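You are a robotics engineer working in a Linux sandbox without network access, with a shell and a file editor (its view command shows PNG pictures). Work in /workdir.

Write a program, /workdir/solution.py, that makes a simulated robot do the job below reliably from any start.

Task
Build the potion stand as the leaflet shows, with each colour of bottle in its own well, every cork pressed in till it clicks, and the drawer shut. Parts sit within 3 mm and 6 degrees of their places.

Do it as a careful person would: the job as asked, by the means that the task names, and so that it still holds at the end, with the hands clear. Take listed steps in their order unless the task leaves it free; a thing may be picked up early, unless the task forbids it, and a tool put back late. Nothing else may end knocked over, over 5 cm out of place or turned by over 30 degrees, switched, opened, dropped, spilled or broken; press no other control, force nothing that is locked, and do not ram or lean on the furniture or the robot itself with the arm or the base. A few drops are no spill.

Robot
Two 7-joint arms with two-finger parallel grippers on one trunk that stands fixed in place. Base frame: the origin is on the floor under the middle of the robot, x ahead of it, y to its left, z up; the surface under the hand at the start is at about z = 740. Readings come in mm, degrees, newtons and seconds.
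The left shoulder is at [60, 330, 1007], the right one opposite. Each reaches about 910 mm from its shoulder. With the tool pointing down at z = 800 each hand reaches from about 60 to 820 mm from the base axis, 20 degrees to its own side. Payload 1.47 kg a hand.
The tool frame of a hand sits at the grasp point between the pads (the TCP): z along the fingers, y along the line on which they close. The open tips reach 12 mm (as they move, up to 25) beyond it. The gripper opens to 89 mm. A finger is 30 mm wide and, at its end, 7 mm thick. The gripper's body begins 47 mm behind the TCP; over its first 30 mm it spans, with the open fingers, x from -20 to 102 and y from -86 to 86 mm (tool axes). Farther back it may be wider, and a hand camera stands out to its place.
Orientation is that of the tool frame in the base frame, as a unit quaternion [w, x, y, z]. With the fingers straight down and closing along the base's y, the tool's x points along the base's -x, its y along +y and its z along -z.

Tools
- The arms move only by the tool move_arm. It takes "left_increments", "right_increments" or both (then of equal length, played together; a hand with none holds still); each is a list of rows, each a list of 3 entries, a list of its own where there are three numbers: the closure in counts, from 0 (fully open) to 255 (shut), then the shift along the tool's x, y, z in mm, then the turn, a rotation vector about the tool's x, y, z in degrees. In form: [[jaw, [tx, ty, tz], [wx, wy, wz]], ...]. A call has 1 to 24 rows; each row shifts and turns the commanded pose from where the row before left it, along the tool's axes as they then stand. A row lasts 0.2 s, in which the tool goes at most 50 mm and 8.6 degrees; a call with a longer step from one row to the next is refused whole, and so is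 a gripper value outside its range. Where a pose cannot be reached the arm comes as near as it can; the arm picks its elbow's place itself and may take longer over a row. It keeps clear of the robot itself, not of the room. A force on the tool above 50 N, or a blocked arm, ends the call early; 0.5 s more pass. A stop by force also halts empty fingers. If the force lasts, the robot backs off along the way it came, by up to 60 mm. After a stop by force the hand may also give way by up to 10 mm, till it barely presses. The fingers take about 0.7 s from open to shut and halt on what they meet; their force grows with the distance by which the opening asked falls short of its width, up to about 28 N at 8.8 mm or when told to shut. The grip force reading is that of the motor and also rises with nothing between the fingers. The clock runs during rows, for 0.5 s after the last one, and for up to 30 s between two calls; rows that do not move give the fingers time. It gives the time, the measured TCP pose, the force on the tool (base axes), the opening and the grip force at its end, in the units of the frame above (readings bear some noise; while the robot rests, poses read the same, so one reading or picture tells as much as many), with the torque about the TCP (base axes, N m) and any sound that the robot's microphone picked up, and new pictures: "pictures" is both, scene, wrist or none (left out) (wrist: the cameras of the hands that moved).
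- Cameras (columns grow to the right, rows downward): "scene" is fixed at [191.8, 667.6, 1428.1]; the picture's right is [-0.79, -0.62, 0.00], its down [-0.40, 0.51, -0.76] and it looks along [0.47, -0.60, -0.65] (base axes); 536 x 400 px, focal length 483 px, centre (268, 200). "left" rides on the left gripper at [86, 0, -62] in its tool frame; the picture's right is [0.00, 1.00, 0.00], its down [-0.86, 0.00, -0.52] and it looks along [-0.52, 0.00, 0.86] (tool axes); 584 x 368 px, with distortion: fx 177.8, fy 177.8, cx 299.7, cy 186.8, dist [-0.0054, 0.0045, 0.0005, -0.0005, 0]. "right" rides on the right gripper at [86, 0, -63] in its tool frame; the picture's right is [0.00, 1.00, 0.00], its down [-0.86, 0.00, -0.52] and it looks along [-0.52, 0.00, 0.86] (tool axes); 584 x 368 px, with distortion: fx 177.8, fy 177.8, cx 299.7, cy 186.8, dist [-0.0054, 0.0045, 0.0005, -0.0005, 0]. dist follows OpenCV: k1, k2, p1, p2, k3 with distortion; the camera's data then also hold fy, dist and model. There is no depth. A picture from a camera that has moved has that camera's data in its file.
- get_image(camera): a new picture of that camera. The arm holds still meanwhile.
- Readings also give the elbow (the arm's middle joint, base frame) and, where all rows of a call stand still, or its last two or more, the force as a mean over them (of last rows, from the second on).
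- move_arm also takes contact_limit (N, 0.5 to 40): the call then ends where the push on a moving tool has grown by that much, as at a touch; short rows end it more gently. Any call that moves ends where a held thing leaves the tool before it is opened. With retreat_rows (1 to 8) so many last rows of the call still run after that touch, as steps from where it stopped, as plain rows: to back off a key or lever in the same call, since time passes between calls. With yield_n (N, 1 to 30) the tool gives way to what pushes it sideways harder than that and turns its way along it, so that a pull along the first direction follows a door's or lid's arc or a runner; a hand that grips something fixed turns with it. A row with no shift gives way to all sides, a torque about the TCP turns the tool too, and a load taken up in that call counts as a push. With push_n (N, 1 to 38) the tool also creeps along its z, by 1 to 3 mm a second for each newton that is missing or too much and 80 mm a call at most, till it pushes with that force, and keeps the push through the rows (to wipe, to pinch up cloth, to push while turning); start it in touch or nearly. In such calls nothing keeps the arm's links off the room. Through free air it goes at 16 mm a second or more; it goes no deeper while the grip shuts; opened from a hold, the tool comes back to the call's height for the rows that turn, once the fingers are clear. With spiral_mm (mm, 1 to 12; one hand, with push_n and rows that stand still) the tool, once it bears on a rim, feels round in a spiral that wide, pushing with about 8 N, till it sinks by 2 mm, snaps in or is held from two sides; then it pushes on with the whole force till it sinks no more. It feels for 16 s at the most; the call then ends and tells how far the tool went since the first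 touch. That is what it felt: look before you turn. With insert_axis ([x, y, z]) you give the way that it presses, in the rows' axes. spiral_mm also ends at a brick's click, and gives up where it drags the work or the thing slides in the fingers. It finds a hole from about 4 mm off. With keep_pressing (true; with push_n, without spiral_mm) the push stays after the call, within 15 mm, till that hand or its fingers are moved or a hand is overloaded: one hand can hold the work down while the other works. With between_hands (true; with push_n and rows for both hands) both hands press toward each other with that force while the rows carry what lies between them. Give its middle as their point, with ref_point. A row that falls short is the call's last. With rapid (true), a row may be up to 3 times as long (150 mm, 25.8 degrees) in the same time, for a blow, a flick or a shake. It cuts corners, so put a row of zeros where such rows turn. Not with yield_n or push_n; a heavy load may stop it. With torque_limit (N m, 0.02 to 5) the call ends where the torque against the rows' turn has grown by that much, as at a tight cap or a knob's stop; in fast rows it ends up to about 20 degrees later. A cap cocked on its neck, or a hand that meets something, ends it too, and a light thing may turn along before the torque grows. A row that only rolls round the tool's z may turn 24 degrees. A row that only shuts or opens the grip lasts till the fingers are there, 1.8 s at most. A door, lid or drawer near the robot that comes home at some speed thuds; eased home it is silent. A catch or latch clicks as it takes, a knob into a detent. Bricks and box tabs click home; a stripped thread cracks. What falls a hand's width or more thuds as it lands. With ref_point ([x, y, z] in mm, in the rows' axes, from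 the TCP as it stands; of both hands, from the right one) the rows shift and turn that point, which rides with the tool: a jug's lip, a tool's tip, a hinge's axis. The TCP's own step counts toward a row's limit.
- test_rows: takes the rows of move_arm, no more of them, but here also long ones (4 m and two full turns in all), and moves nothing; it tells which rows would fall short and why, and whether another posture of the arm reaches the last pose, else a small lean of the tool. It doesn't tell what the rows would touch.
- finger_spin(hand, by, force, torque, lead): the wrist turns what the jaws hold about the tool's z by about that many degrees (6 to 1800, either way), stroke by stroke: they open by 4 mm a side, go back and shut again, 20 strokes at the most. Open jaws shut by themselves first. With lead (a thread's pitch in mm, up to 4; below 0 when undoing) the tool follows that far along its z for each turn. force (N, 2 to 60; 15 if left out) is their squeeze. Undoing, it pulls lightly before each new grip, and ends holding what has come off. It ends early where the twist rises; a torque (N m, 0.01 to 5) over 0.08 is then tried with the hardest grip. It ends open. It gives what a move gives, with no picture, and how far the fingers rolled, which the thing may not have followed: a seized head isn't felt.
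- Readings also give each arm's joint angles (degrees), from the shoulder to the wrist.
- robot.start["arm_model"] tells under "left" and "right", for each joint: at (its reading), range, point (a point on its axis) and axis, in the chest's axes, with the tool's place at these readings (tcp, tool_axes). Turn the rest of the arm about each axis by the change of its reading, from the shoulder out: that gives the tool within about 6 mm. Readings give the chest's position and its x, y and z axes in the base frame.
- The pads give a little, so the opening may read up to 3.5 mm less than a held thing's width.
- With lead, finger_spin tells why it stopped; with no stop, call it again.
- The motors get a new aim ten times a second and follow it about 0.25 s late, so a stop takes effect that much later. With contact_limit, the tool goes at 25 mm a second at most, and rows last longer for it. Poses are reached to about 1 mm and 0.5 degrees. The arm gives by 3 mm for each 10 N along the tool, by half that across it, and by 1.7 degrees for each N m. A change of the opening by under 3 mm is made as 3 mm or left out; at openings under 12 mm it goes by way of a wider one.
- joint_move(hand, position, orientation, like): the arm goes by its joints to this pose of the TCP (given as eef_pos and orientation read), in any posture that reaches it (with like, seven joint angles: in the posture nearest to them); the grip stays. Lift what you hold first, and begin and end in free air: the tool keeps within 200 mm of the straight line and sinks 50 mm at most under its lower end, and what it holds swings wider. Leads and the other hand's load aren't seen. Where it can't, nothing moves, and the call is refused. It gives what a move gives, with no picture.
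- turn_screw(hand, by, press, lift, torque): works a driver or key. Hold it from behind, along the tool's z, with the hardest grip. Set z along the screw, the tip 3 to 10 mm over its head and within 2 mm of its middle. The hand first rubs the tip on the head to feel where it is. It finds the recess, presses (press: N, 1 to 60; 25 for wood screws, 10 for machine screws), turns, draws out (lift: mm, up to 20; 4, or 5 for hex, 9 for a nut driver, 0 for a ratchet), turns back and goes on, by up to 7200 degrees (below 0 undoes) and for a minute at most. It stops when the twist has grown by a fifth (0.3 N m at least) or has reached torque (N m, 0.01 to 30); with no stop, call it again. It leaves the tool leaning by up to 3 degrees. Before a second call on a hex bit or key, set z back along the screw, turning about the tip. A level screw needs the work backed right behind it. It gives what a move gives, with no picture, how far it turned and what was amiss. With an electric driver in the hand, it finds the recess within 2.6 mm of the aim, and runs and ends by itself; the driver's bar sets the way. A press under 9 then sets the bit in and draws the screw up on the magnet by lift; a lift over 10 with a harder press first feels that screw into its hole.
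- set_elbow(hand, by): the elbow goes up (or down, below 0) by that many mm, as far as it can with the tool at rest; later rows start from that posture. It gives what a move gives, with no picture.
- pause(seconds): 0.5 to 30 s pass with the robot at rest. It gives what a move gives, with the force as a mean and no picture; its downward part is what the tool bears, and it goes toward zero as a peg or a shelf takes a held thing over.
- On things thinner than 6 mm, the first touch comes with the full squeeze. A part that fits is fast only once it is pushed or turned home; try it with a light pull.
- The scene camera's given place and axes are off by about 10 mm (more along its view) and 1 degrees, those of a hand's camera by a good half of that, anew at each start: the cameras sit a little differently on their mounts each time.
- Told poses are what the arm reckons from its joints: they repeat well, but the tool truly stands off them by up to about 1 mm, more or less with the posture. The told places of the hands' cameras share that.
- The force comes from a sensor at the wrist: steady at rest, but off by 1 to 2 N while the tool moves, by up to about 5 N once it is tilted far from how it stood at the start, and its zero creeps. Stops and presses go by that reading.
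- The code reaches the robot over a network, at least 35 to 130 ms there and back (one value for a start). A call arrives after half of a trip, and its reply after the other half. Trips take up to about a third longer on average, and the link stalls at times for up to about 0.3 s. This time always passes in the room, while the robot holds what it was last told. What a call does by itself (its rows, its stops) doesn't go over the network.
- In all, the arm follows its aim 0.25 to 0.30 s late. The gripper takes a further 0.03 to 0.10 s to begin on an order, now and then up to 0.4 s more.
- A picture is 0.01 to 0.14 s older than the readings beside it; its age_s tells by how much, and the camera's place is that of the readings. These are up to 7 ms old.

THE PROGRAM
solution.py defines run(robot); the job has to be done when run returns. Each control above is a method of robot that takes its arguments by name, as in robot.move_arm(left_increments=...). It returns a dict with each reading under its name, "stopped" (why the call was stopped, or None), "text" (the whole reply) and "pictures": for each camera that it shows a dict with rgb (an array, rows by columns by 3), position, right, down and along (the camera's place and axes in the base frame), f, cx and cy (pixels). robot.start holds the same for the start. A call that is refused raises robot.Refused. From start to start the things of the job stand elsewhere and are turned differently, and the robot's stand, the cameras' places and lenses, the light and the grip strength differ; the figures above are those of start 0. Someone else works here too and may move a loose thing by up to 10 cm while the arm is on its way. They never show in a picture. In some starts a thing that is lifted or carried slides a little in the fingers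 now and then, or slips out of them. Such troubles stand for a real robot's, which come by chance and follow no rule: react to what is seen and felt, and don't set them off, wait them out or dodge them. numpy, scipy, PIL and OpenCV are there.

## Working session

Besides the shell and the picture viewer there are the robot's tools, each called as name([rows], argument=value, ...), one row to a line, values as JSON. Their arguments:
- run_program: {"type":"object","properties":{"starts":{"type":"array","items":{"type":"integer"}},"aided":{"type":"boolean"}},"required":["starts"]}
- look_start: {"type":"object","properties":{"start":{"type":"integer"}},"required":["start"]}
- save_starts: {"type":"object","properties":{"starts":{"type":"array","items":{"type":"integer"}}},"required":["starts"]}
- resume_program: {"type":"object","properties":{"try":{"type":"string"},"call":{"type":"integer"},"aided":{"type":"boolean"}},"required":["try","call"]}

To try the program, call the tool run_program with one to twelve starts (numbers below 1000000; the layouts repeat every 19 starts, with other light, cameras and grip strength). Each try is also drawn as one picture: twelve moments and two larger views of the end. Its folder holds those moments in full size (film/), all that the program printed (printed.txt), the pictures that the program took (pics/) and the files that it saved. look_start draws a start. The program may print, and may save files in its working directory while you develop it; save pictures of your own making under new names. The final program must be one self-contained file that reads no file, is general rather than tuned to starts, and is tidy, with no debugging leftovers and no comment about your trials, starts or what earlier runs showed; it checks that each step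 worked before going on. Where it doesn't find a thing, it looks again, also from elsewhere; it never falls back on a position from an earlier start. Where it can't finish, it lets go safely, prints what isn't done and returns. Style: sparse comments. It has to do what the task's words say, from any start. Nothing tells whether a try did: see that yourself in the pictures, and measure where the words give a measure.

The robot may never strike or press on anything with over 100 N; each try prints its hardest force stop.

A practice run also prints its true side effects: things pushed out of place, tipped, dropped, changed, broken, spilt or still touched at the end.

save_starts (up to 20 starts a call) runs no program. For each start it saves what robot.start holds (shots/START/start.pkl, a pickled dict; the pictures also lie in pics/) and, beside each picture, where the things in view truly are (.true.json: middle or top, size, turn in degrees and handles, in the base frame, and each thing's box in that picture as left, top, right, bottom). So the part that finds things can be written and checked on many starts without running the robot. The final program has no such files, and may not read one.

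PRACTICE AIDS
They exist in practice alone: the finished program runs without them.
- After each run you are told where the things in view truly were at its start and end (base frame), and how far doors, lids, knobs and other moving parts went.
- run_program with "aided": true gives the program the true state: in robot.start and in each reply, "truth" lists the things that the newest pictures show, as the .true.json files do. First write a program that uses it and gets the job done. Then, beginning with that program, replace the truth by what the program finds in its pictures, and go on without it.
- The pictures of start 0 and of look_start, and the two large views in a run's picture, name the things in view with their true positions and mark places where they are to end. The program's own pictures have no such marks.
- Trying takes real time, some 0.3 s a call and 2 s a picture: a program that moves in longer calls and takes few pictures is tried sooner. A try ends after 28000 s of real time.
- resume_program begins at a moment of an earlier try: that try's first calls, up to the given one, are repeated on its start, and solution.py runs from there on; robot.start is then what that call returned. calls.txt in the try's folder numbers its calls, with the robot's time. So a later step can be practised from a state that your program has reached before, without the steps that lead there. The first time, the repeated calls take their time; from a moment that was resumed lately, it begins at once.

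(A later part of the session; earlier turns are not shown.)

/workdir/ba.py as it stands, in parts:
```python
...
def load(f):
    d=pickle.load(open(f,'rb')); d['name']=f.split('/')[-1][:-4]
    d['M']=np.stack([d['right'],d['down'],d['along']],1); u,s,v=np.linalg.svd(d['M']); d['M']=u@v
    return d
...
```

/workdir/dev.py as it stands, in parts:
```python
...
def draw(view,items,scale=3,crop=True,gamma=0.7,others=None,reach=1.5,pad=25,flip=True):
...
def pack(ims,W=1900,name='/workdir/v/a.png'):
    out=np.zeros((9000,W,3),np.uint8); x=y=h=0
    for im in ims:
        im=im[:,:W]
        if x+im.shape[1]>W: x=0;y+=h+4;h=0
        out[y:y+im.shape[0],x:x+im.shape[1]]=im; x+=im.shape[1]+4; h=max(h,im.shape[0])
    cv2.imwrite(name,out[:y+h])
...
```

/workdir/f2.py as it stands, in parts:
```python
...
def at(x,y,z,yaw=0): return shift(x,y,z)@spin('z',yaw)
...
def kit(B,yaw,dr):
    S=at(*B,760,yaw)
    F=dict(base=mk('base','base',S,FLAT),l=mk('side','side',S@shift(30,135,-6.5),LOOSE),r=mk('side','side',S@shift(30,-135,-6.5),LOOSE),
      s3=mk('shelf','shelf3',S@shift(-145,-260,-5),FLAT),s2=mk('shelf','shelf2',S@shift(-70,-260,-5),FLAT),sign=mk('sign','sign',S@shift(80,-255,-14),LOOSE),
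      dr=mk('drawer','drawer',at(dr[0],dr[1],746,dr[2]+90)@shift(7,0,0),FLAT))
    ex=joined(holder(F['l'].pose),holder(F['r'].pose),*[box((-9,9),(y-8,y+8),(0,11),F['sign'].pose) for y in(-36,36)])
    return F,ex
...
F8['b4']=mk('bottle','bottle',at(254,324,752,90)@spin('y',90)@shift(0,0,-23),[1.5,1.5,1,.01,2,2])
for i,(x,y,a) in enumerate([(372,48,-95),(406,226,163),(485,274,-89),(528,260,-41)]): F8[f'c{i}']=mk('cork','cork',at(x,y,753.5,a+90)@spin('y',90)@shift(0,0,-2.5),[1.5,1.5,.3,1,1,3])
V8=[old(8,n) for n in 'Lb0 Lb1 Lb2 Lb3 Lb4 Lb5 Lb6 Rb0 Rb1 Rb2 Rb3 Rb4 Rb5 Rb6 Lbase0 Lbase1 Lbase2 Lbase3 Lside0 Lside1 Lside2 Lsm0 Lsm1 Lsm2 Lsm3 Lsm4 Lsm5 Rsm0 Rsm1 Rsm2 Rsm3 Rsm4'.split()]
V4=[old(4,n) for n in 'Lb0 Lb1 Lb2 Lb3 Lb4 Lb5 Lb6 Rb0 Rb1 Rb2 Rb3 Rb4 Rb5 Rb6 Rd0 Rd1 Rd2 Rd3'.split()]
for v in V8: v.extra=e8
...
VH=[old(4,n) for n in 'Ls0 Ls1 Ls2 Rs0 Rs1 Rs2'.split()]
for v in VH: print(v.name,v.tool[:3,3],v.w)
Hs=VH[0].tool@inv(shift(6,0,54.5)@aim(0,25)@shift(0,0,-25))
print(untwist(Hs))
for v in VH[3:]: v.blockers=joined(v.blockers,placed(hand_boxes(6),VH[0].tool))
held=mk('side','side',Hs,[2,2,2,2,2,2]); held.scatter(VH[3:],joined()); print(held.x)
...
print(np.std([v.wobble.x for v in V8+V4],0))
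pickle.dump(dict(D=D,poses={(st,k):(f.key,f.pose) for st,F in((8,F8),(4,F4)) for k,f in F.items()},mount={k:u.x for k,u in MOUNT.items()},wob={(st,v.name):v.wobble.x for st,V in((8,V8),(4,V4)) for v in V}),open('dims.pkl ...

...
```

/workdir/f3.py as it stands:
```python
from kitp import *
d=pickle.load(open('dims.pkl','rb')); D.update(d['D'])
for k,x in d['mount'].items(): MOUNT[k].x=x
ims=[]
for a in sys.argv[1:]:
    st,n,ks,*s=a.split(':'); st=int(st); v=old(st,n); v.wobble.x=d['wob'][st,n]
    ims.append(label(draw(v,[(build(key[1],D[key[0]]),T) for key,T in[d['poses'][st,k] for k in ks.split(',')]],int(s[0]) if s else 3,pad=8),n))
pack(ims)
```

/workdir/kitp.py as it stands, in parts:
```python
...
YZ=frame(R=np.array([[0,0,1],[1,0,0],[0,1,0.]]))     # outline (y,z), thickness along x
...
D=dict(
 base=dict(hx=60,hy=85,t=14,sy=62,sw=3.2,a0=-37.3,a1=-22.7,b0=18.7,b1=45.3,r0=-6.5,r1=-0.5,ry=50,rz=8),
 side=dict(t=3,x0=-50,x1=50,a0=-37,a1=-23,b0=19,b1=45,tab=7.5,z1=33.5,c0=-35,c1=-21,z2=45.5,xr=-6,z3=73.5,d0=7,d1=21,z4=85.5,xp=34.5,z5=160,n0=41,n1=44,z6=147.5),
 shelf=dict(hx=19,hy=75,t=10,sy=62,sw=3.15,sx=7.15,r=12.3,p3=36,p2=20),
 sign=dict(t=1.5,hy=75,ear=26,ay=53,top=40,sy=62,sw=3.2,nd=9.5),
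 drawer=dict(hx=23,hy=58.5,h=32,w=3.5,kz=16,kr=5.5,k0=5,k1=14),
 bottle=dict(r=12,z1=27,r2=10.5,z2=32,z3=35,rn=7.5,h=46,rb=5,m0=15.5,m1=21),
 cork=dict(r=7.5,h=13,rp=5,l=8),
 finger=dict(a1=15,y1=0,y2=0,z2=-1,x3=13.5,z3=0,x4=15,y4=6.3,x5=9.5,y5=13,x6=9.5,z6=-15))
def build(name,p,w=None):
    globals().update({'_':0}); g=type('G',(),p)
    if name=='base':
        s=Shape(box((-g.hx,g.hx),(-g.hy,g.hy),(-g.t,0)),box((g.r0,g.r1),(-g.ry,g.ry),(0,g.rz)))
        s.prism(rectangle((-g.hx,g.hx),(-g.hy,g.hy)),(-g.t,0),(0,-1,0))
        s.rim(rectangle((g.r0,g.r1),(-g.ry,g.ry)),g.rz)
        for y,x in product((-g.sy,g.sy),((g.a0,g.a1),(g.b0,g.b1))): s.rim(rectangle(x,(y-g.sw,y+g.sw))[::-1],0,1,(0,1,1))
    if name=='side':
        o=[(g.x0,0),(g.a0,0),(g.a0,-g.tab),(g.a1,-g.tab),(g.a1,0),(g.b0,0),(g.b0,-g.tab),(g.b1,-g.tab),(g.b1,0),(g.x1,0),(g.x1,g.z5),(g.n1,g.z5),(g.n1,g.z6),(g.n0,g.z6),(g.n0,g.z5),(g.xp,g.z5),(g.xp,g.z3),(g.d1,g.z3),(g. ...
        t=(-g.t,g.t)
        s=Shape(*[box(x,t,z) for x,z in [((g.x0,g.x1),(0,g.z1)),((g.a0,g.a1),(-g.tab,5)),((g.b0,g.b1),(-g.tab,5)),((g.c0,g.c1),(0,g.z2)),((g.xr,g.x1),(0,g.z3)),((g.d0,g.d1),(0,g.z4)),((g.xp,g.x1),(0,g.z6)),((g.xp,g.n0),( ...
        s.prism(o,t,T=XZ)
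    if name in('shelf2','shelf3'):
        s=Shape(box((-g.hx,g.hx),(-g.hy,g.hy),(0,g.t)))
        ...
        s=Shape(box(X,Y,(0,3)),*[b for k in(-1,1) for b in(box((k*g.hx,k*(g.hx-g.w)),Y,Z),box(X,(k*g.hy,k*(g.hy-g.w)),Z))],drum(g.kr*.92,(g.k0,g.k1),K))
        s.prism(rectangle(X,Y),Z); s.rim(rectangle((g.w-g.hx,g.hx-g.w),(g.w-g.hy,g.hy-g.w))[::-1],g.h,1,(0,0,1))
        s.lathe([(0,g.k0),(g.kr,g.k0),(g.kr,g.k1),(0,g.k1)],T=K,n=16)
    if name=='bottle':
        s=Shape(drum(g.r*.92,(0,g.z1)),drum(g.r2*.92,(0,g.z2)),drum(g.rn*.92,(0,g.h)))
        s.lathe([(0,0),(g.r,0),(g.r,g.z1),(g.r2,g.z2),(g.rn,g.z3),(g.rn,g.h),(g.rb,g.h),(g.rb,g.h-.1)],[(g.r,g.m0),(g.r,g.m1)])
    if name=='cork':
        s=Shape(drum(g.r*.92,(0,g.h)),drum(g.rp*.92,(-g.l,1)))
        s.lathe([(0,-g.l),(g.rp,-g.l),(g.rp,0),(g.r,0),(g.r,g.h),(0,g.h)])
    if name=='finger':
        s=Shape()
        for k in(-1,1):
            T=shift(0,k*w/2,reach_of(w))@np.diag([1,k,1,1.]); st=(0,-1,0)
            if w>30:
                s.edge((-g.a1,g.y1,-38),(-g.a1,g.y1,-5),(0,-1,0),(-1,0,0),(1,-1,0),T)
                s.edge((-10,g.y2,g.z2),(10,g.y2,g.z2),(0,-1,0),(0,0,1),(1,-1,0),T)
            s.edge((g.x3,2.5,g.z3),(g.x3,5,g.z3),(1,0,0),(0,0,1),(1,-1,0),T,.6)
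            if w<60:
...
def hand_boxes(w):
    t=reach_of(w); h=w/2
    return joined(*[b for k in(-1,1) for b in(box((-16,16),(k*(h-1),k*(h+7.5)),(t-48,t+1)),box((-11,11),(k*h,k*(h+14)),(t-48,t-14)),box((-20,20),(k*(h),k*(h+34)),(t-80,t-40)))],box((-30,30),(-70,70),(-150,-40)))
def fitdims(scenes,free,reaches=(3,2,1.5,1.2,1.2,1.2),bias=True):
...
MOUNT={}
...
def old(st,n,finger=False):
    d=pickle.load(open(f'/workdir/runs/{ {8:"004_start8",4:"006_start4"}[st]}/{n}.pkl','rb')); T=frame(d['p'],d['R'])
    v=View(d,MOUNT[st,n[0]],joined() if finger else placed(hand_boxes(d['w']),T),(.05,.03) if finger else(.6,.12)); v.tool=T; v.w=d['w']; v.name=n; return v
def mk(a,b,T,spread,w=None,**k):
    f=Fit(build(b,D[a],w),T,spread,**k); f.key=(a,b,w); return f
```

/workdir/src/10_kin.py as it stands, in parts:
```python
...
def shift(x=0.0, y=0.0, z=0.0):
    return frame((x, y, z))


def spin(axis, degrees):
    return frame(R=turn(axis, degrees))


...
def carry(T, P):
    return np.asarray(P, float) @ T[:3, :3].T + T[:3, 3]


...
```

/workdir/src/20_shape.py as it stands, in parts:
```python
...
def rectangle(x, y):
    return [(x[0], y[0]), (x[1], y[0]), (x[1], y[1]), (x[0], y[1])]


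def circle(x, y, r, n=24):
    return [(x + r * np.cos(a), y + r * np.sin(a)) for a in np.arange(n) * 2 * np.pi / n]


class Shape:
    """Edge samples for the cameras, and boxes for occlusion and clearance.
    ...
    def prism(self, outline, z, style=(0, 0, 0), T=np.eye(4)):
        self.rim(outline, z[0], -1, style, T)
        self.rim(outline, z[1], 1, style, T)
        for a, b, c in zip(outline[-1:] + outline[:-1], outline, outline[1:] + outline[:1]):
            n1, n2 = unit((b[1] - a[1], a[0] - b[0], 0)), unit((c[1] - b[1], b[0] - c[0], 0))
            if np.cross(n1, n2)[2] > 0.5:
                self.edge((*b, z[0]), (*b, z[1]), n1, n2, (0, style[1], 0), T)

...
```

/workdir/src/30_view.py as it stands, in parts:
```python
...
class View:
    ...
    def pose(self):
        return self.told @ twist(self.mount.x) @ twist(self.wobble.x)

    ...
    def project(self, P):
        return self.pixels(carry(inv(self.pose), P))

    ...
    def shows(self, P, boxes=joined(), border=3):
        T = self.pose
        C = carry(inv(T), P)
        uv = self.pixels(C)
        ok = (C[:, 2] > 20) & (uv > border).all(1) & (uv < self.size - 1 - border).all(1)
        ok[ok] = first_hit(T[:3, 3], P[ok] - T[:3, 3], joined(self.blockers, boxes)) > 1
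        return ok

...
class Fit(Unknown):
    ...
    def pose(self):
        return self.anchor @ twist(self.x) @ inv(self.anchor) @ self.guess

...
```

View /workdir/v/a.png

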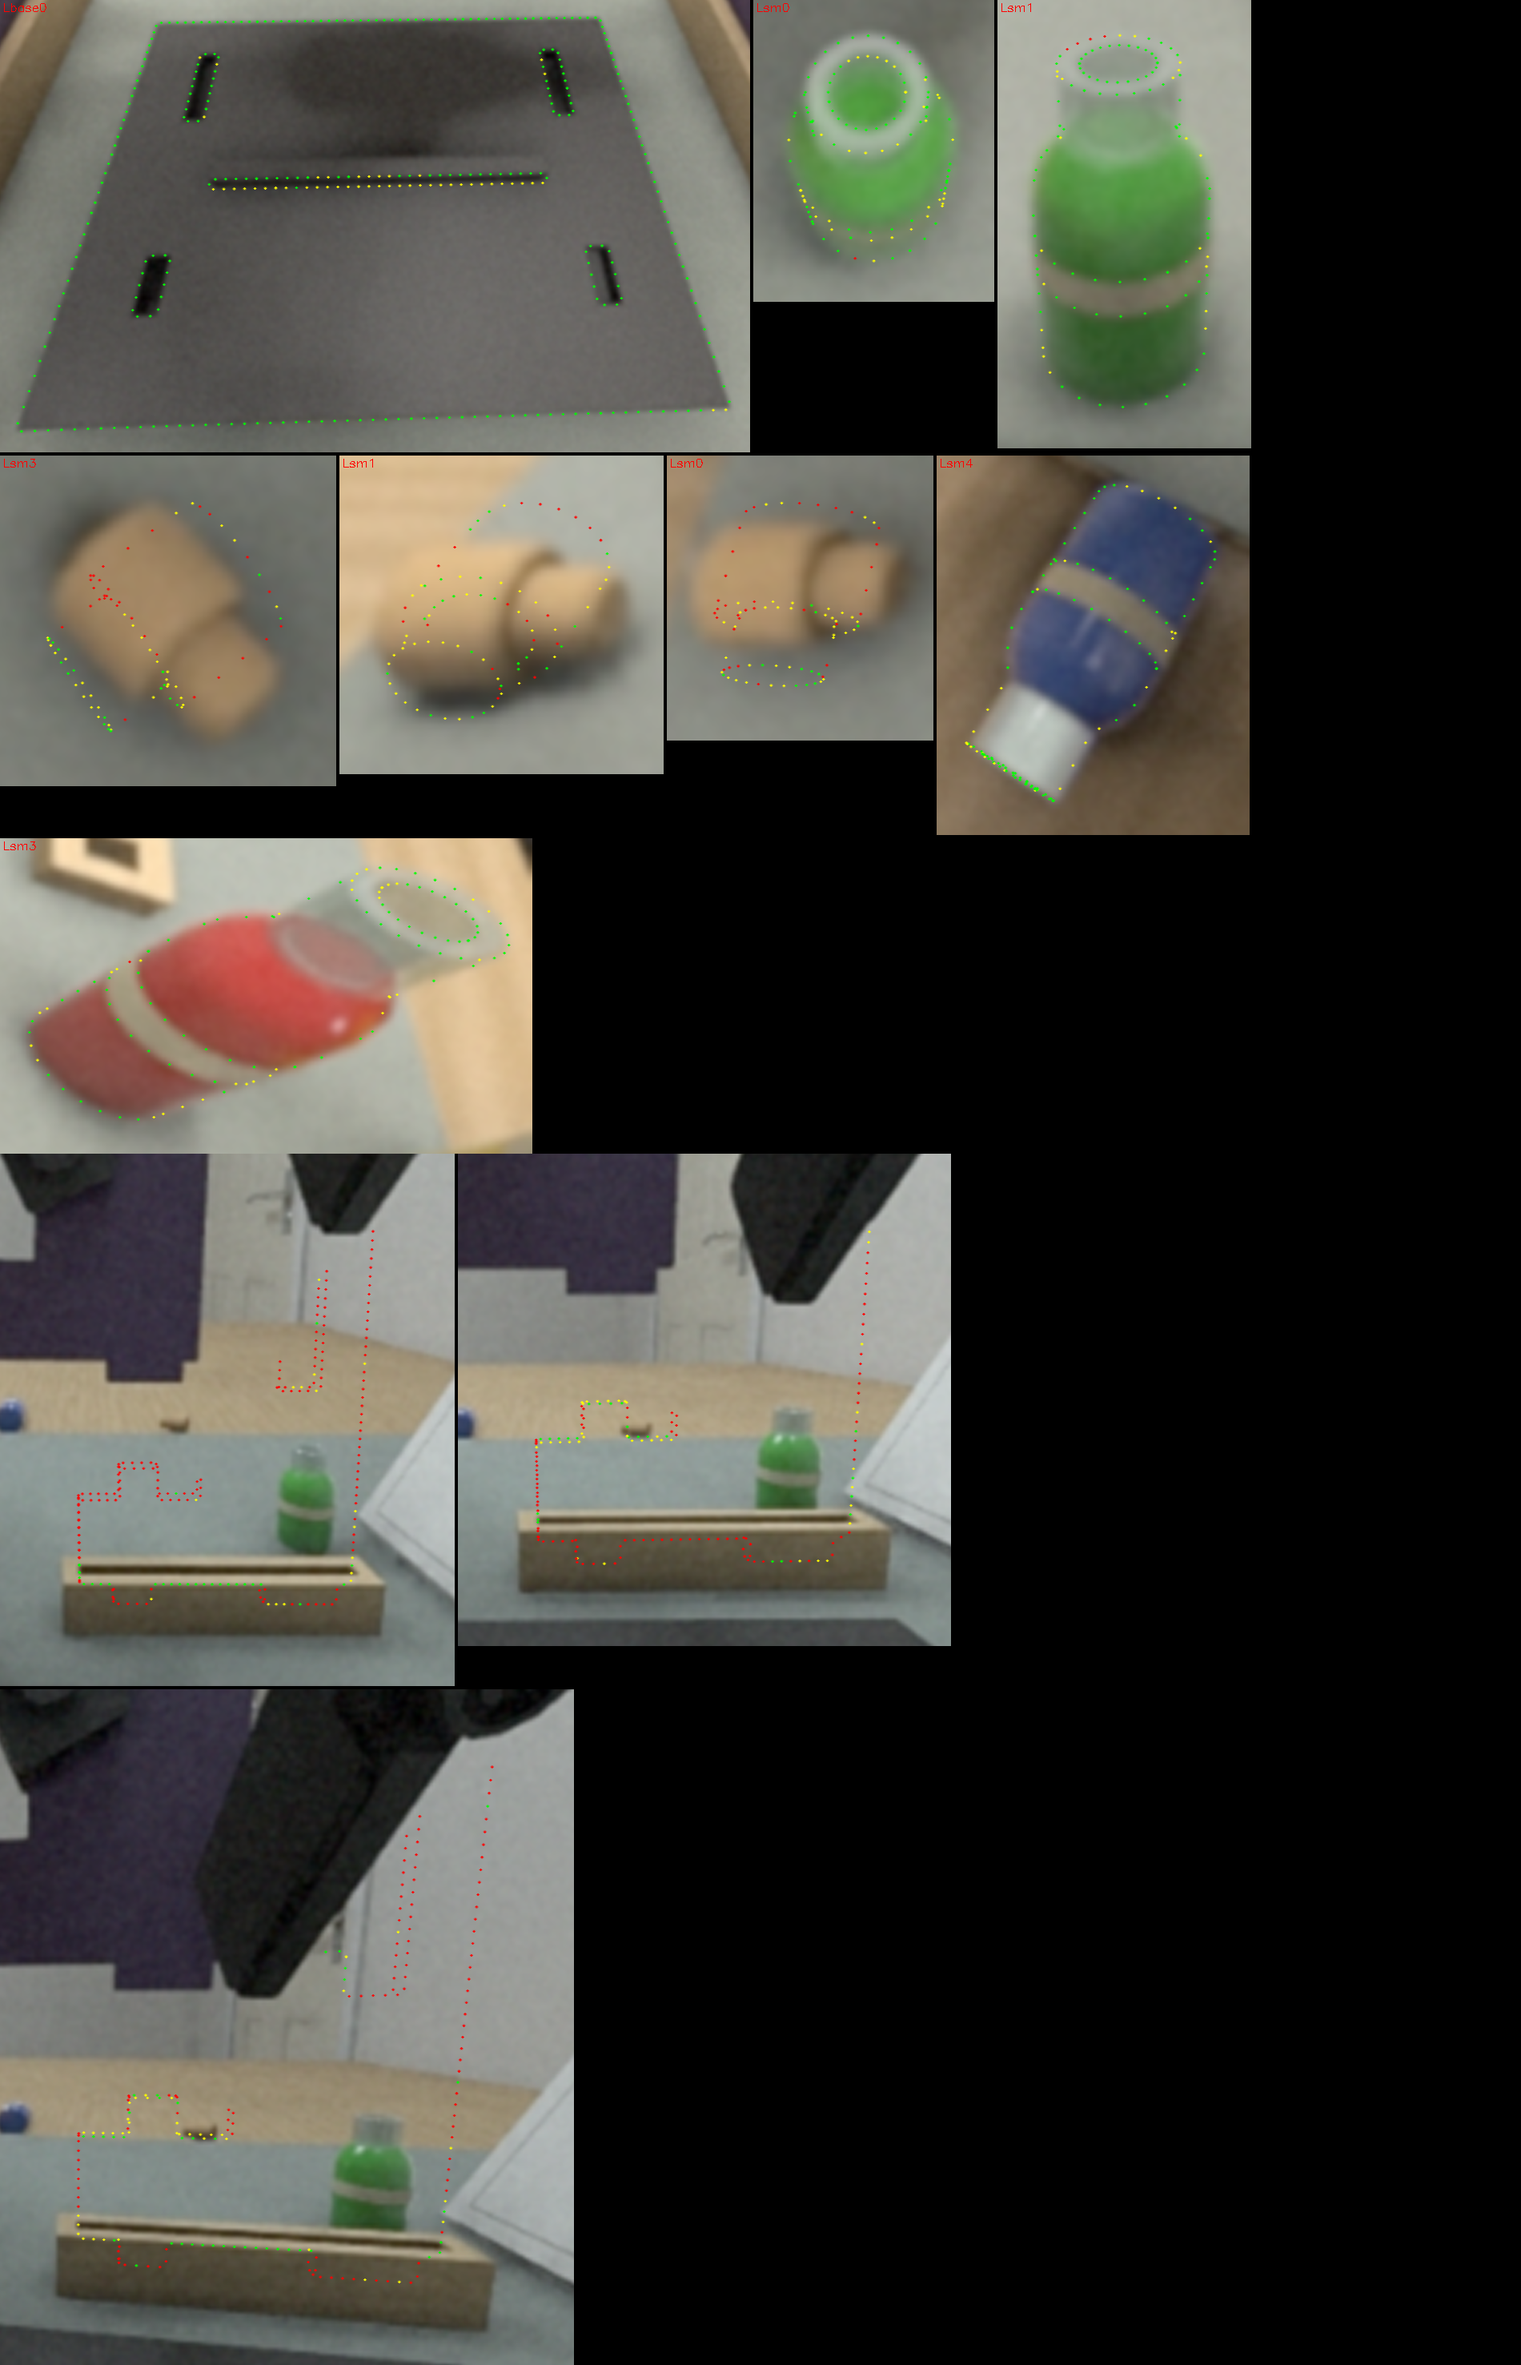

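```bash
cd /workdir && python - <<'E'
s=open('f2.py').read()
s=s.replace("753.5,a+90)","753.5,a+180)").replace("Hs=VH[0].tool","Hs=VH[2].tool").replace("hand_boxes(6),VH[0].tool","hand_boxes(6),VH[2].tool").replace("S=at(*B,760,yaw)","S=at(*B,759.5,yaw)").replace("-6.5)","-6)").replace("260,-5)","260,-4.5)").replace("255,-14)","255,-13.5)")
open('f2.py','w').write(s)
s=open('kitp.py').read()
s=s.replace("t=14,sy","t=13.5,sy").replace("r0=-6.5,r1=-0.5,ry=50,rz=8","r0=-5,r1=1,ry=50,rz=8").replace("s.rim(rectangle((g.r0,g.r1),(-g.ry,g.ry)),g.rz)","s.prism(rectangle((g.r0,g.r1),(-g.ry,g.ry)),(0,g.rz))")
s=s.replace("cork=dict(r=7.5,h=13,rp=5,l=8)","cork=dict(r=7.5,h=13,rp=5,l=8,rt=6.5,hb=12,rq=4)").replace("[(0,-g.l),(g.rp,-g.l),(g.rp,0),(g.r,0),(g.r,g.h),(0,g.h)]","[(0,-g.l),(g.rq,-g.l),(g.rp,1.5-g.l),(g.rp,0),(g.r,0),(g.r,g.hb),(g.rt,g.h),(0,g.h)]")
open('kitp.py','w').write(s)
E
python f2.py | egrep -v '^(Ls|Rs|\(|b[0-4]|s[23]|sign \[|dr \[)' && python f3.py 8:Lbase0:base:2 8:Lbase2:base:2 8:Lsm3:c1:8  8:Lsm1:c2:8 8:Lsm0:c2:8 8:Lbase0:c0:6 && python -c "
import cv2,numpy as np
a,b=cv2.imread('/workdir/v/a.png'),cv2.imread('/workdir/v/b.png'); cv2.imwrite('/workdir/v/a.png',np.vstack([a,b[:800]]))"
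```

```text
finger a1=15.76(0.56) y1=0.22(0.08) y2=0.22(0.10) z2=-0.87(0.61) x3=14.33(0.70) z3=-1.58(0.78) x4=16.93(0.61) y4=6.14(0.13) x5=10.11(0.54) y5=12.52(0.06) x6=8.56(0.93) z6=-12.91(0.93)
bias 0.0 rms 0.181
[601.86 156.93 843.95   0.31  -0.07   0.19]
[-0.54  0.8  -0.22 -0.53  0.29 -0.48]
bias -0.0 rms 0.277
base hx=60.00(0.03) hy=85.02(0.04) t=13.29(0.05) sy=62.02(0.04) sw=3.31(0.02) a0=-37.36(0.07) a1=-22.60(0.07) b0=18.76(0.09) b1=45.35(0.10) r0=-3.43(0.03) r1=1.03(0.05) ry=50.09(0.12) rz=7.28(0.07)
side t=2.84(0.01) x0=-49.70(0.35) x1=49.85(0.35) a0=-36.79(0.41) a1=-22.99(0.41) b0=18.95(0.41) b1=44.96(0.44) tab=7.48(0.09) z1=33.70(0.10) c0=-34.71(0.35) c1=-21.02(0.35) z2=45.76(0.11) xr=-5.61(0.35) z3=73.77(0.11) d0=7.36(0.35) d1=20.86(0.35) z4=85.83(0.11) xp=35.30(0.35) z5=159.89(0.13) n0=40.67(0.36) n1=44.51(0.36) z6=147.75(0.18)
shelf hx=19.11(0.01) hy=75.04(0.04) t=9.29(0.05) sy=61.92(0.04) sw=3.12(0.03) sx=7.18(0.04) r=12.31(0.01) p3=35.92(0.04) p2=19.96(0.03)
sign t=1.51(0.02) hy=74.86(0.07) ear=25.94(0.10) ay=53.69(0.22) top=40.21(0.13) sy=61.93(0.07) sw=3.41(0.05) nd=9.90(0.16)
drawer hx=22.89(0.02) hy=58.14(0.04) h=31.64(0.06) w=3.83(0.02) kz=16.28(0.12) kr=6.16(0.06) k0=5.58(0.06) k1=13.69(0.08)
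bottle r=11.59(0.02) z1=26.31(0.44) r2=10.86(0.17) z2=29.51(0.36) z3=34.12(0.19) rn=7.60(0.03) h=44.90(0.08) rb=4.74(0.04) m0=15.59(0.08) m1=21.15(0.08)
cork r=7.29(0.03) h=12.46(0.13) rp=4.57(0.04) l=8.24(0.06) rt=7.09(0.36) hb=12.39(0.06) rq=3.44(0.06)
finger a1=15.29(0.25) y1=0.23(0.08) y2=0.18(0.10) z2=-1.07(0.25) x3=15.15(0.54) z3=-2.03(0.62) x4=17.75(0.37) y4=6.02(0.12) x5=10.66(0.22) y5=12.50(0.06) x6=7.94(0.82) z6=-11.89(0.78)
bias -0.0 rms 0.175
47.78130388259888
base [ 0.52 -0.23 -0.22 -0.03  0.09 -0.14] 0.78 6113 [0. 0. 0. 0. 0. 0.]
l [ 0.7  -0.22 -0.28  0.01  0.03 -0.07] 0.79 3544 [ 29.87 135.08  -5.95   0.04  -0.06   0.07]
r [ 0.06 -0.4  -0.33 -0.11 -0.04 -0.28] 0.8 3110 [  29.87 -135.09   -6.13   -0.09   -0.13   -0.15]
c0 [ 0.22 -0.28 -0.46 -1.07  0.15 -1.15] 0.62 709 [-66.86 109.48  -6.3  -64.83  73.23  63.6 ]
c1 [ 0.89 -0.5  -0.59  0.28  0.64  1.51] 0.63 501 [-31.64 289.98  -6.29  13.03  89.91 -12.67]
c2 [ 0.55  0.87 -0.48 -0.21  0.05 -0.18] 0.62 618 [ 50.13 334.9   -6.02 -69.4   69.41  69.14]
c3 [ 0.47  0.61 -0.28 -1.47 -1.64 -2.18] 0.58 473 [  94.68  320.82   -5.75 -103.72   41.85   99.66]
base [ 0.92 -0.79  0.04 -0.06  0.02  0.05] 0.86 3459 [0. 0. 0. 0. 0. 0.]
l [ 0.73 -0.75 -0.2  -0.03 -0.11 -0.15] 0.83 1452 [ 29.92 135.02  -6.09   0.03  -0.13  -0.2 ]
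r [ 0.85 -0.68 -0.06  0.04 -0.08  0.06] 0.86 2229 [  29.82 -134.91   -6.23    0.1    -0.1     0.01]
[0.37 0.26 0.3  0.06 0.06 0.04]
held [-0.35 -0.12 -0.94  0.2   0.11  0.32] 0.8817978022463998
```

View /workdir/v/a.png

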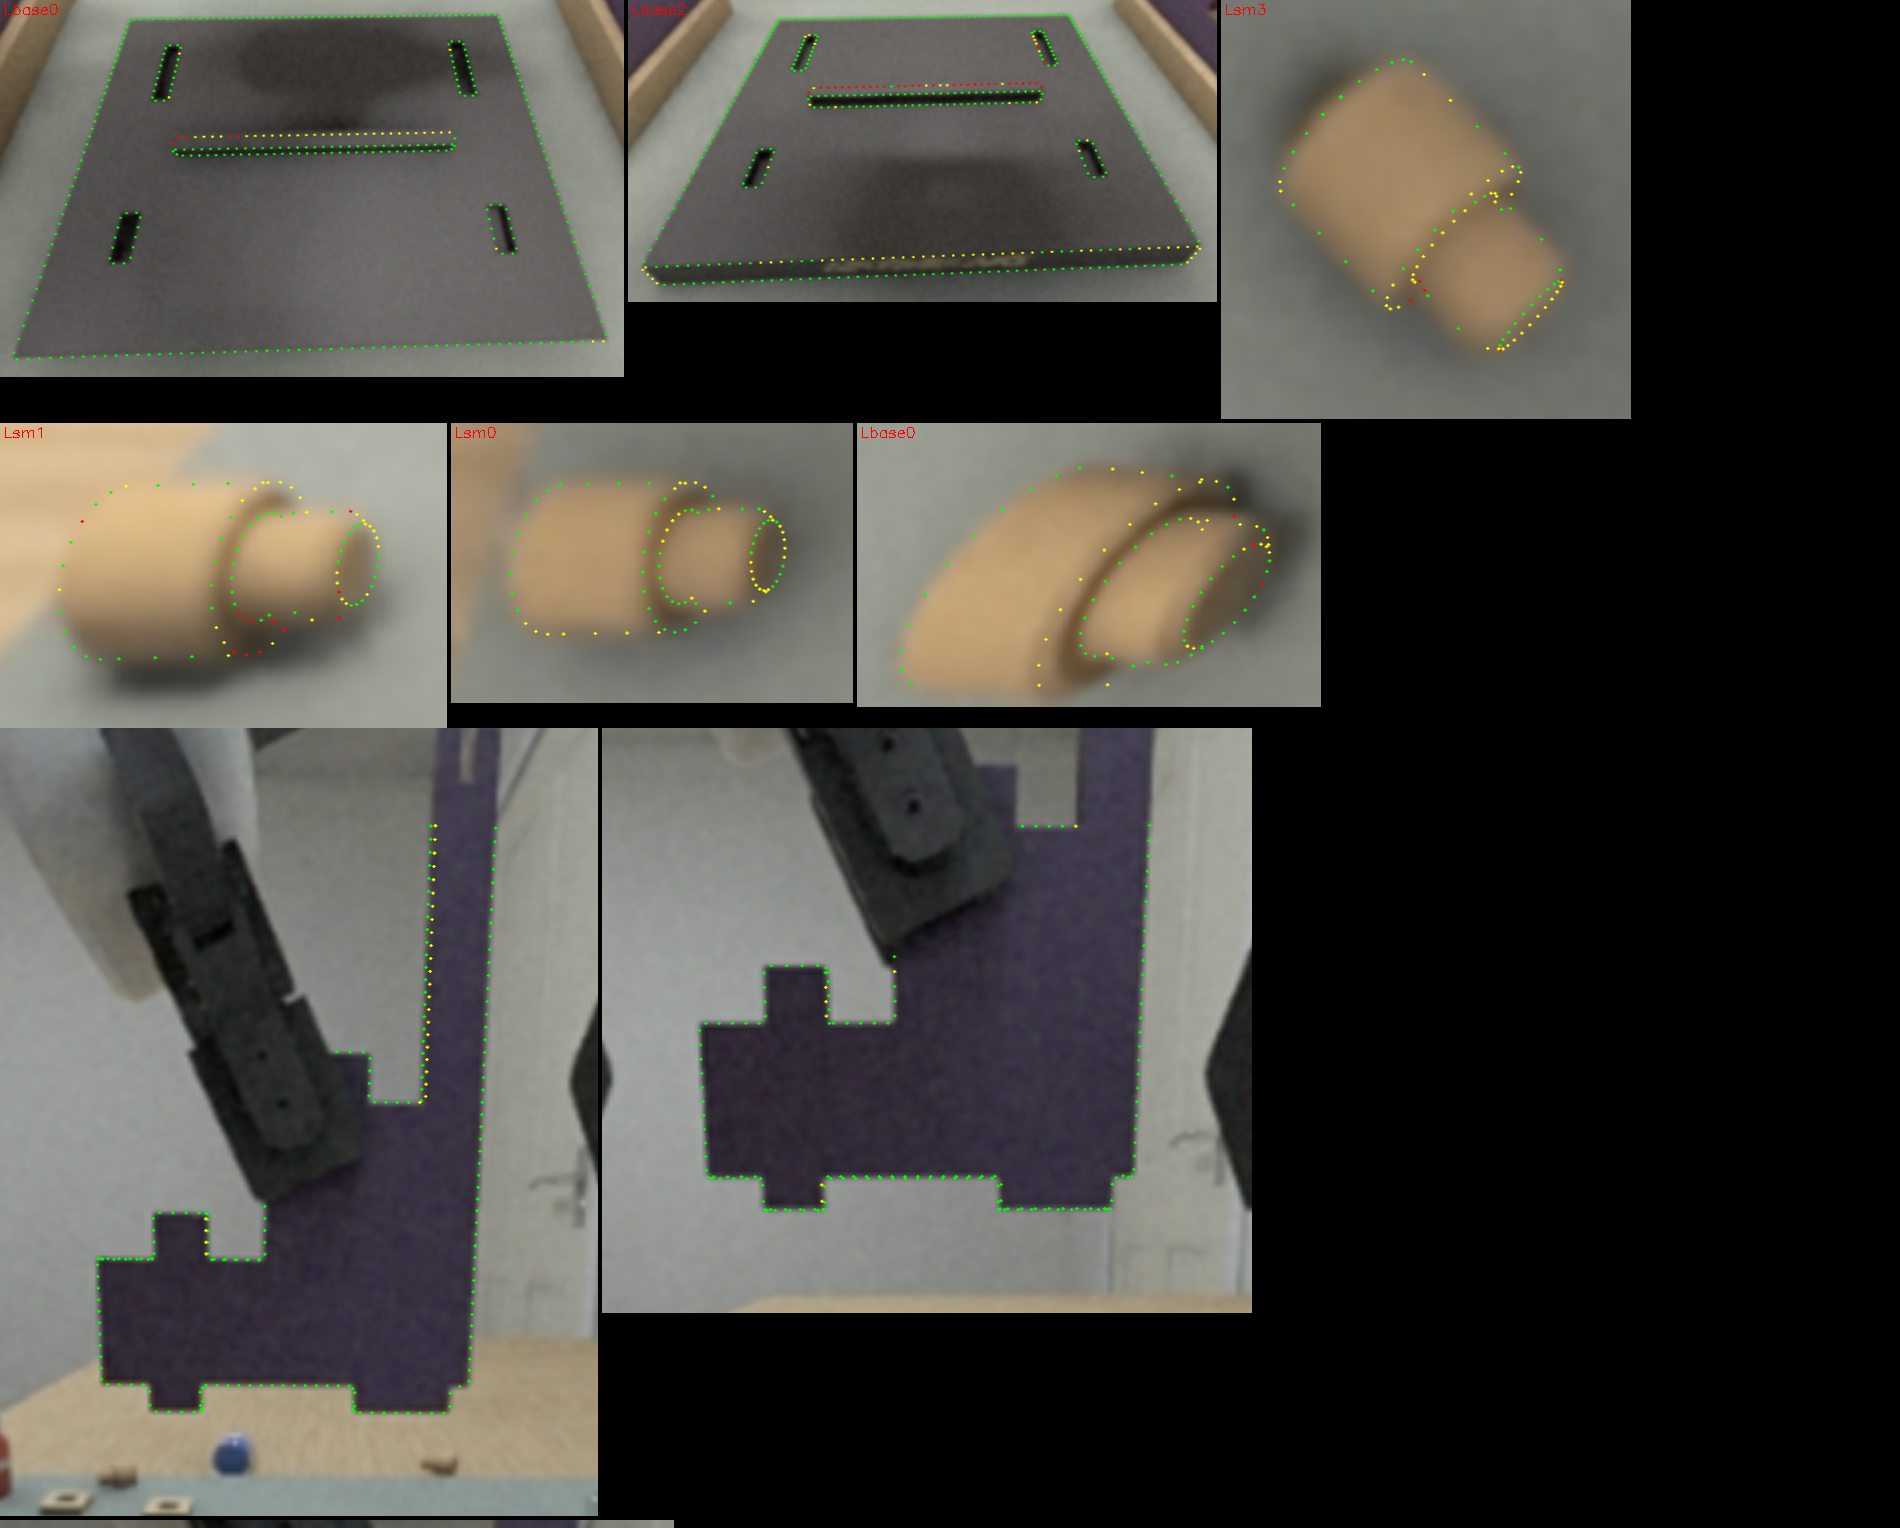

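```bash
cd /workdir && cat > f4.py <<'E'
from kitp import *
from scipy.optimize import minimize
d=pickle.load(open('dims.pkl','rb')); D.update(d['D'])
for k,x in d['mount'].items(): MOUNT[k].x=x
from kitp import fitdims
def scene(st,names):
    V=[old(st,n) for n in names.split()]
    for v in V: v.wobble.x=d['wob'][st,v.name]
    return V,d['poses'][st,'base'][1]
V8,S8=scene(8,'Lb0 Lb1 Lb2 Lb3 Lb4 Lb5 Lb6 Rb0 Rb1 Rb2 Rb3 Rb4 Rb5 Rb6 Lbase0 Lbase1 Lbase2 Lbase3 Lside0 Lside1 Lside2 Lsm0 Lsm1 Lsm2 Lsm3 Lsm4 Lsm5 Rsm0 Rsm1 Rsm2 Rsm3 Rsm4')
V4,S4=scene(4,'Lb0 Lb1 Lb2 Lb3 Lb4 Lb5 Lb6 Rb0 Rb1 Rb2 Rb3 Rb4 Rb5 Rb6 Rd0 Rd1 Rd2 Rd3')
def ortho(V,S,z,xr,yr,s):
    X,Y=np.meshgrid(np.arange(xr[1],xr[0],-1/s),np.arange(yr[1],yr[0],-1/s),indexing='ij'); P=carry(S,np.stack([X,Y,0*X+z],-1).reshape(-1,3))
    acc=np.zeros((len(P),3)); W=np.zeros(len(P))+1e-30
    for v in V:
        ok=v.shows(P); uv=v.project(P).reshape(*X.shape,2); r=v.pose[:3,3]-P; dist=np.linalg.norm(r,axis=1)
        w=ok*((np.maximum(r[:,2],0)/dist)**3*200/dist)**10; acc+=w[:,None]*cv2.remap(v.image,np.float32(uv),None,cv2.INTER_CUBIC).reshape(-1,3); W+=w
    im=np.uint8(255*np.clip(acc/W[:,None]/255,0,1)**.7).reshape(*X.shape,3)[:,:,::-1].copy()
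    for x in range(-300,400,50):
        cv2.putText(im,str(x),(0,int((xr[1]-x)*s)+4),0,.4,(0,0,255))
        for y in range(-400,450,50): cv2.circle(im,(int((yr[1]-y)*s),int((xr[1]-x)*s)),2,(0,0,255),-1); cv2.putText(im,str(y),(int((yr[1]-y)*s)-12,12),0,.4,(0,0,255))
    return im
pack([ortho(V8,S8,-10,(-220,130),(-400,400),2),ortho(V4,S4,-10,(-290,350),(-400,400),1.4)])
E
python f4.py
```

```text
(no output)
```

View /workdir/v/a.png

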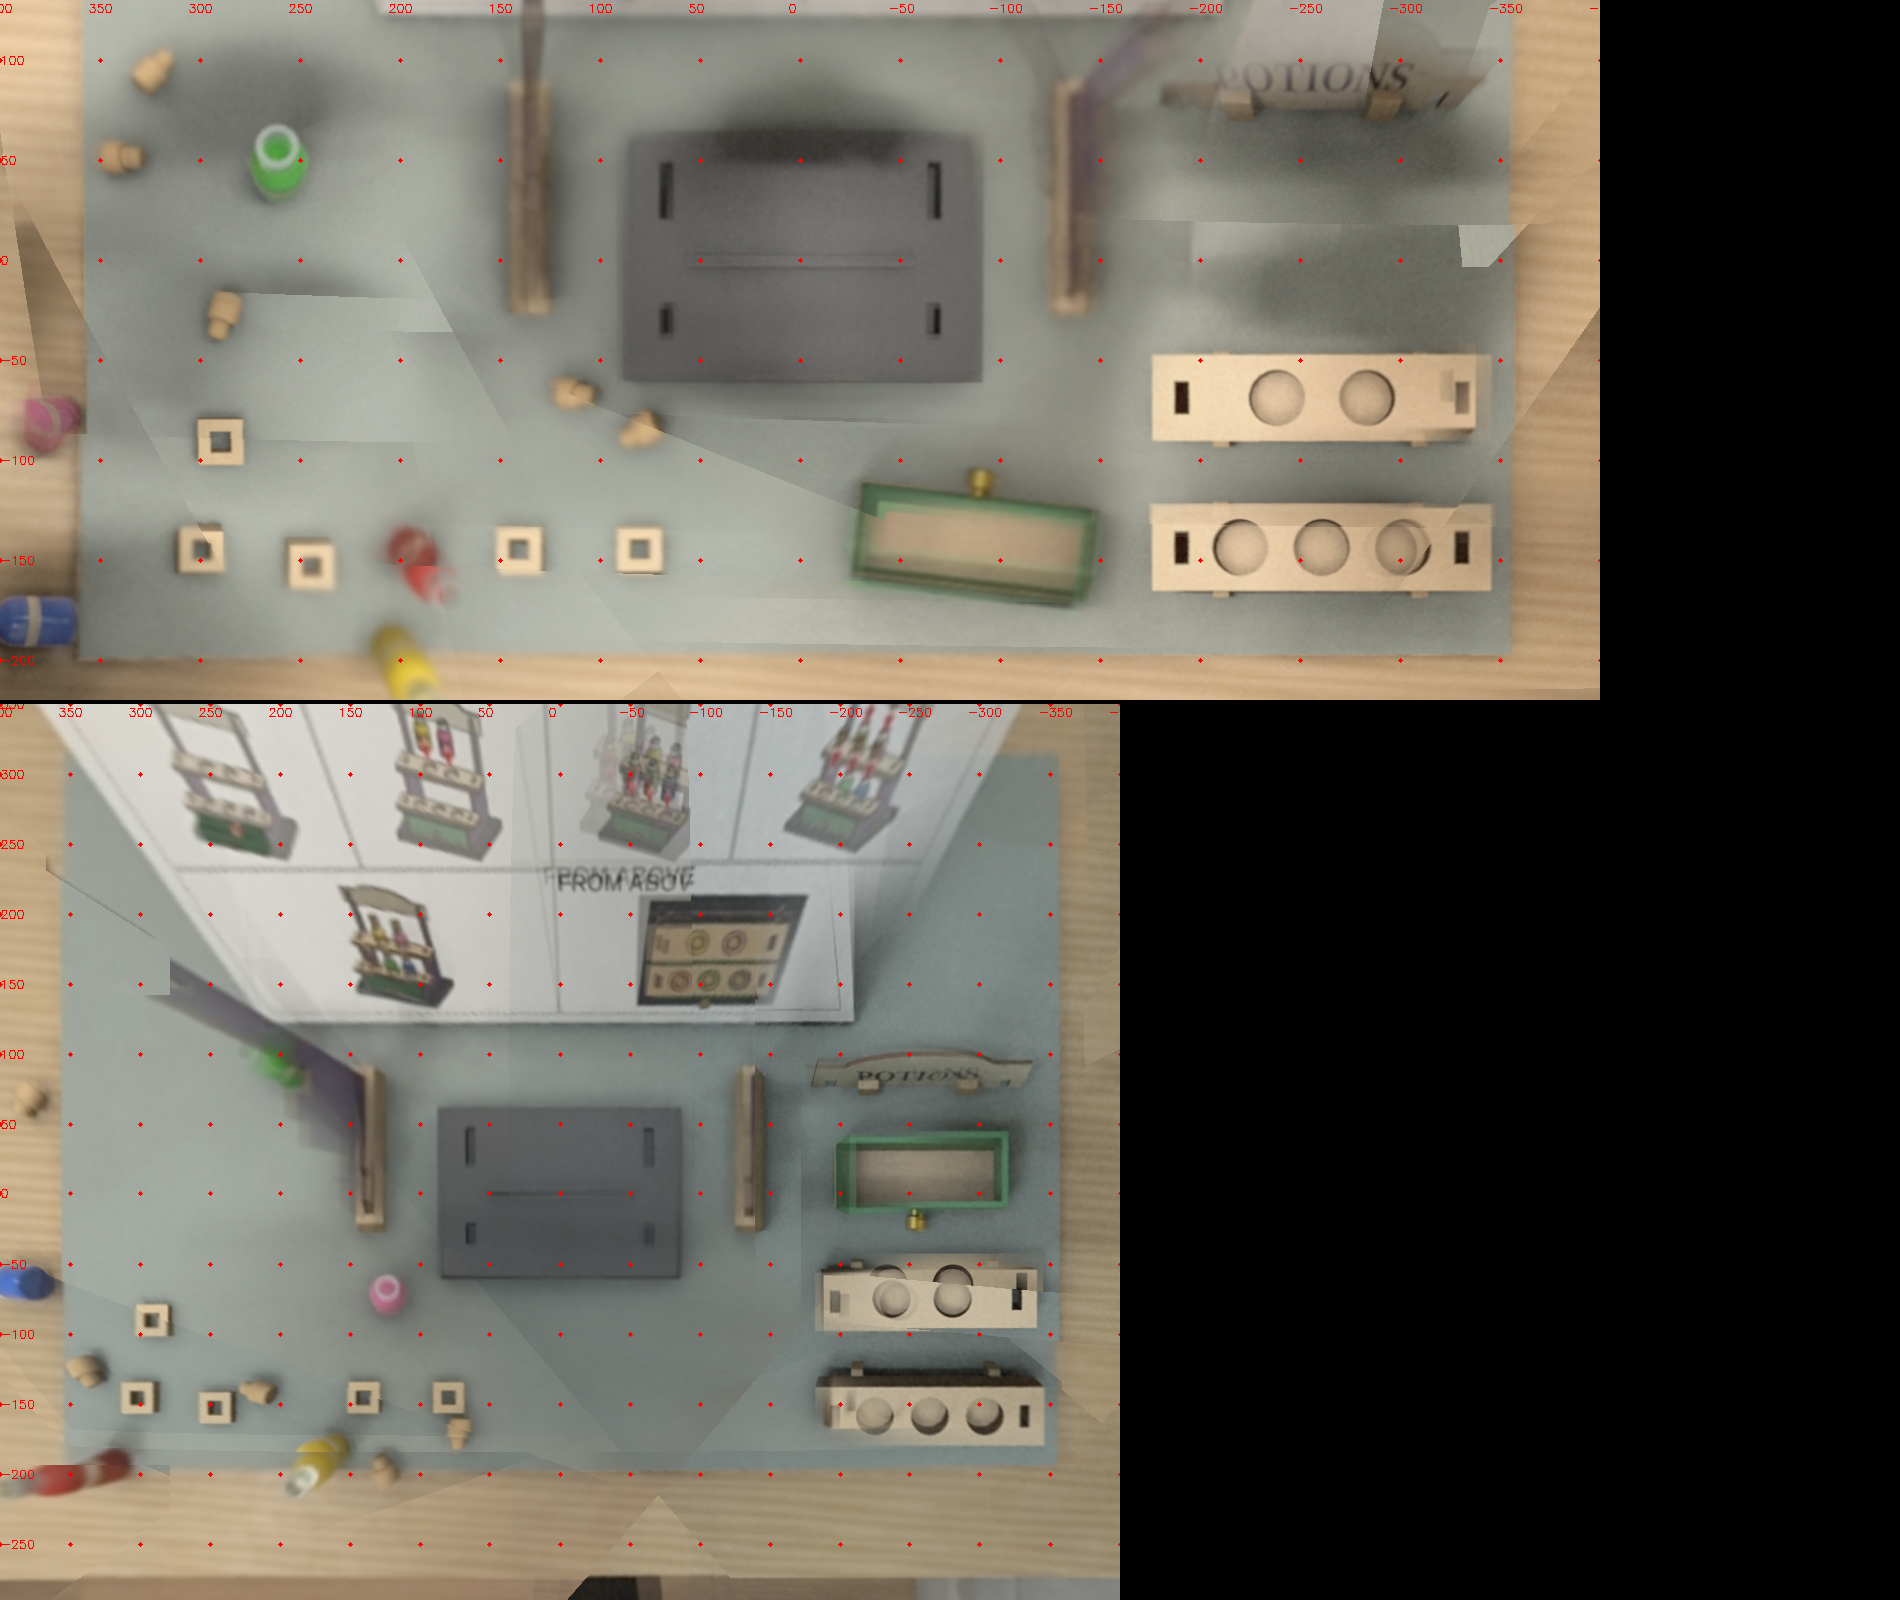

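```bash
cd /workdir && python - <<'E'
s=open('kitp.py').read()
s=s.replace(" finger=dict("," board=dict(m0=-195,m1=315,my=355,lx=123,lz=1,ly=210,ll=297,lean=30,hx=56,hy=9,hz=20,rr=11,rh=5,rz=5,ax=-145,ay=80,bx=-145,by=140,cx=-152,cy=245,dx=-145,dy=300,ex=-90,ey=290),\n finger=dict(")
s=s.replace("    if name=='finger':","""    if name=='board':
        L=shift(g.lx,0,g.lz)@spin('y',g.lean)
        s=Shape(box((0,3),(-g.ly,g.ly),(0,g.ll),L),box((g.lx+2,300),(-g.ly,g.ly),(0,3)),*[box((30-g.hx,30+g.hx),(y-g.hy,y+g.hy),(0,g.hz)) for y in(-135,135)])
        s.rim(rectangle((g.m0,g.m1),(-g.my,g.my)),0)
        s.rim(rectangle((-g.ly,g.ly),(0,g.ll))[::-1],0,-1,T=L@YZ)
        for y in(-135,135): s.prism(rectangle((30-g.hx,30+g.hx),(y-g.hy,y+g.hy)),(0,g.hz))
        for x,y in((g.ax,g.ay),(g.bx,g.by),(g.cx,g.cy),(g.dx,g.dy),(g.ex,g.ey)):
            s.rim(rectangle((x-g.rr,x+g.rr),(y-g.rr,y+g.rr)),g.rz,1,(0,1,1)); s.rim(rectangle((x-g.rh,x+g.rh),(y-g.rh,y+g.rh))[::-1],g.rz,1,(0,1,1))
    if name=='finger':""")
open('kitp.py','w').write(s)
s=open('f4.py').read()
s=s[:s.index('def ortho')]+"""
sc=[]
for st,V,S in((8,V8,S8),(4,V4,S4)):
    F=[mk(key[0],key[1],T,[.1]*3+[.02]*3) for (s_,k),(key,T) in d['poses'].items() if s_==st and k in('base','l','r','s2','s3','sign','dr')]
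    sc.append((V,F+[mk('board','board',S@shift(0,0,-13.6),[.05]*3+[.05]*3)]))
for u in MOUNT.values(): u.mean=u.x.copy(); u.spread=np.array([.2]*3+[.03]*3)
fitdims(sc,['board'],(3,3,2,1.5,1.2),bias=False)
print([(F[-1].x,F[-1].support) for V,F in sc])
pack([draw(v,[(f.shape,f.pose) for f in F],2,False) for V,F in sc for v in (V[0],V[7])],2400)
"""
open('f5.py','w').write(s)
E
python f5.py
```

```text
board m0=-198.62(0.05) m1=318.42(0.12) my=358.67(0.04) lx=122.21(0.04) lz=5.29(0.05) ly=210.09(0.03) ll=293.81(0.17) lean=29.93(0.03) hx=56.20(0.03) hy=9.23(0.02) hz=19.51(0.03) rr=11.05(0.02) rh=4.98(0.02) rz=5.96(0.05) ax=-144.92(0.05) ay=79.95(0.05) bx=-144.93(0.05) by=139.91(0.06) cx=-151.92(0.06) cy=244.82(0.06) dx=-144.87(0.06) dy=299.70(0.07) ex=-89.97(0.05) ey=289.78(0.06)
bias -0.0 rms 0.162
[(array([-0.01,  0.06,  0.02,  0.03, -0.11,  0.  ]), np.float64(0.8840064380231074)), (array([ 0.02,  0.03, -0.04,  0.07, -0.07,  0.03]), np.float64(0.9012291815919673))]
```

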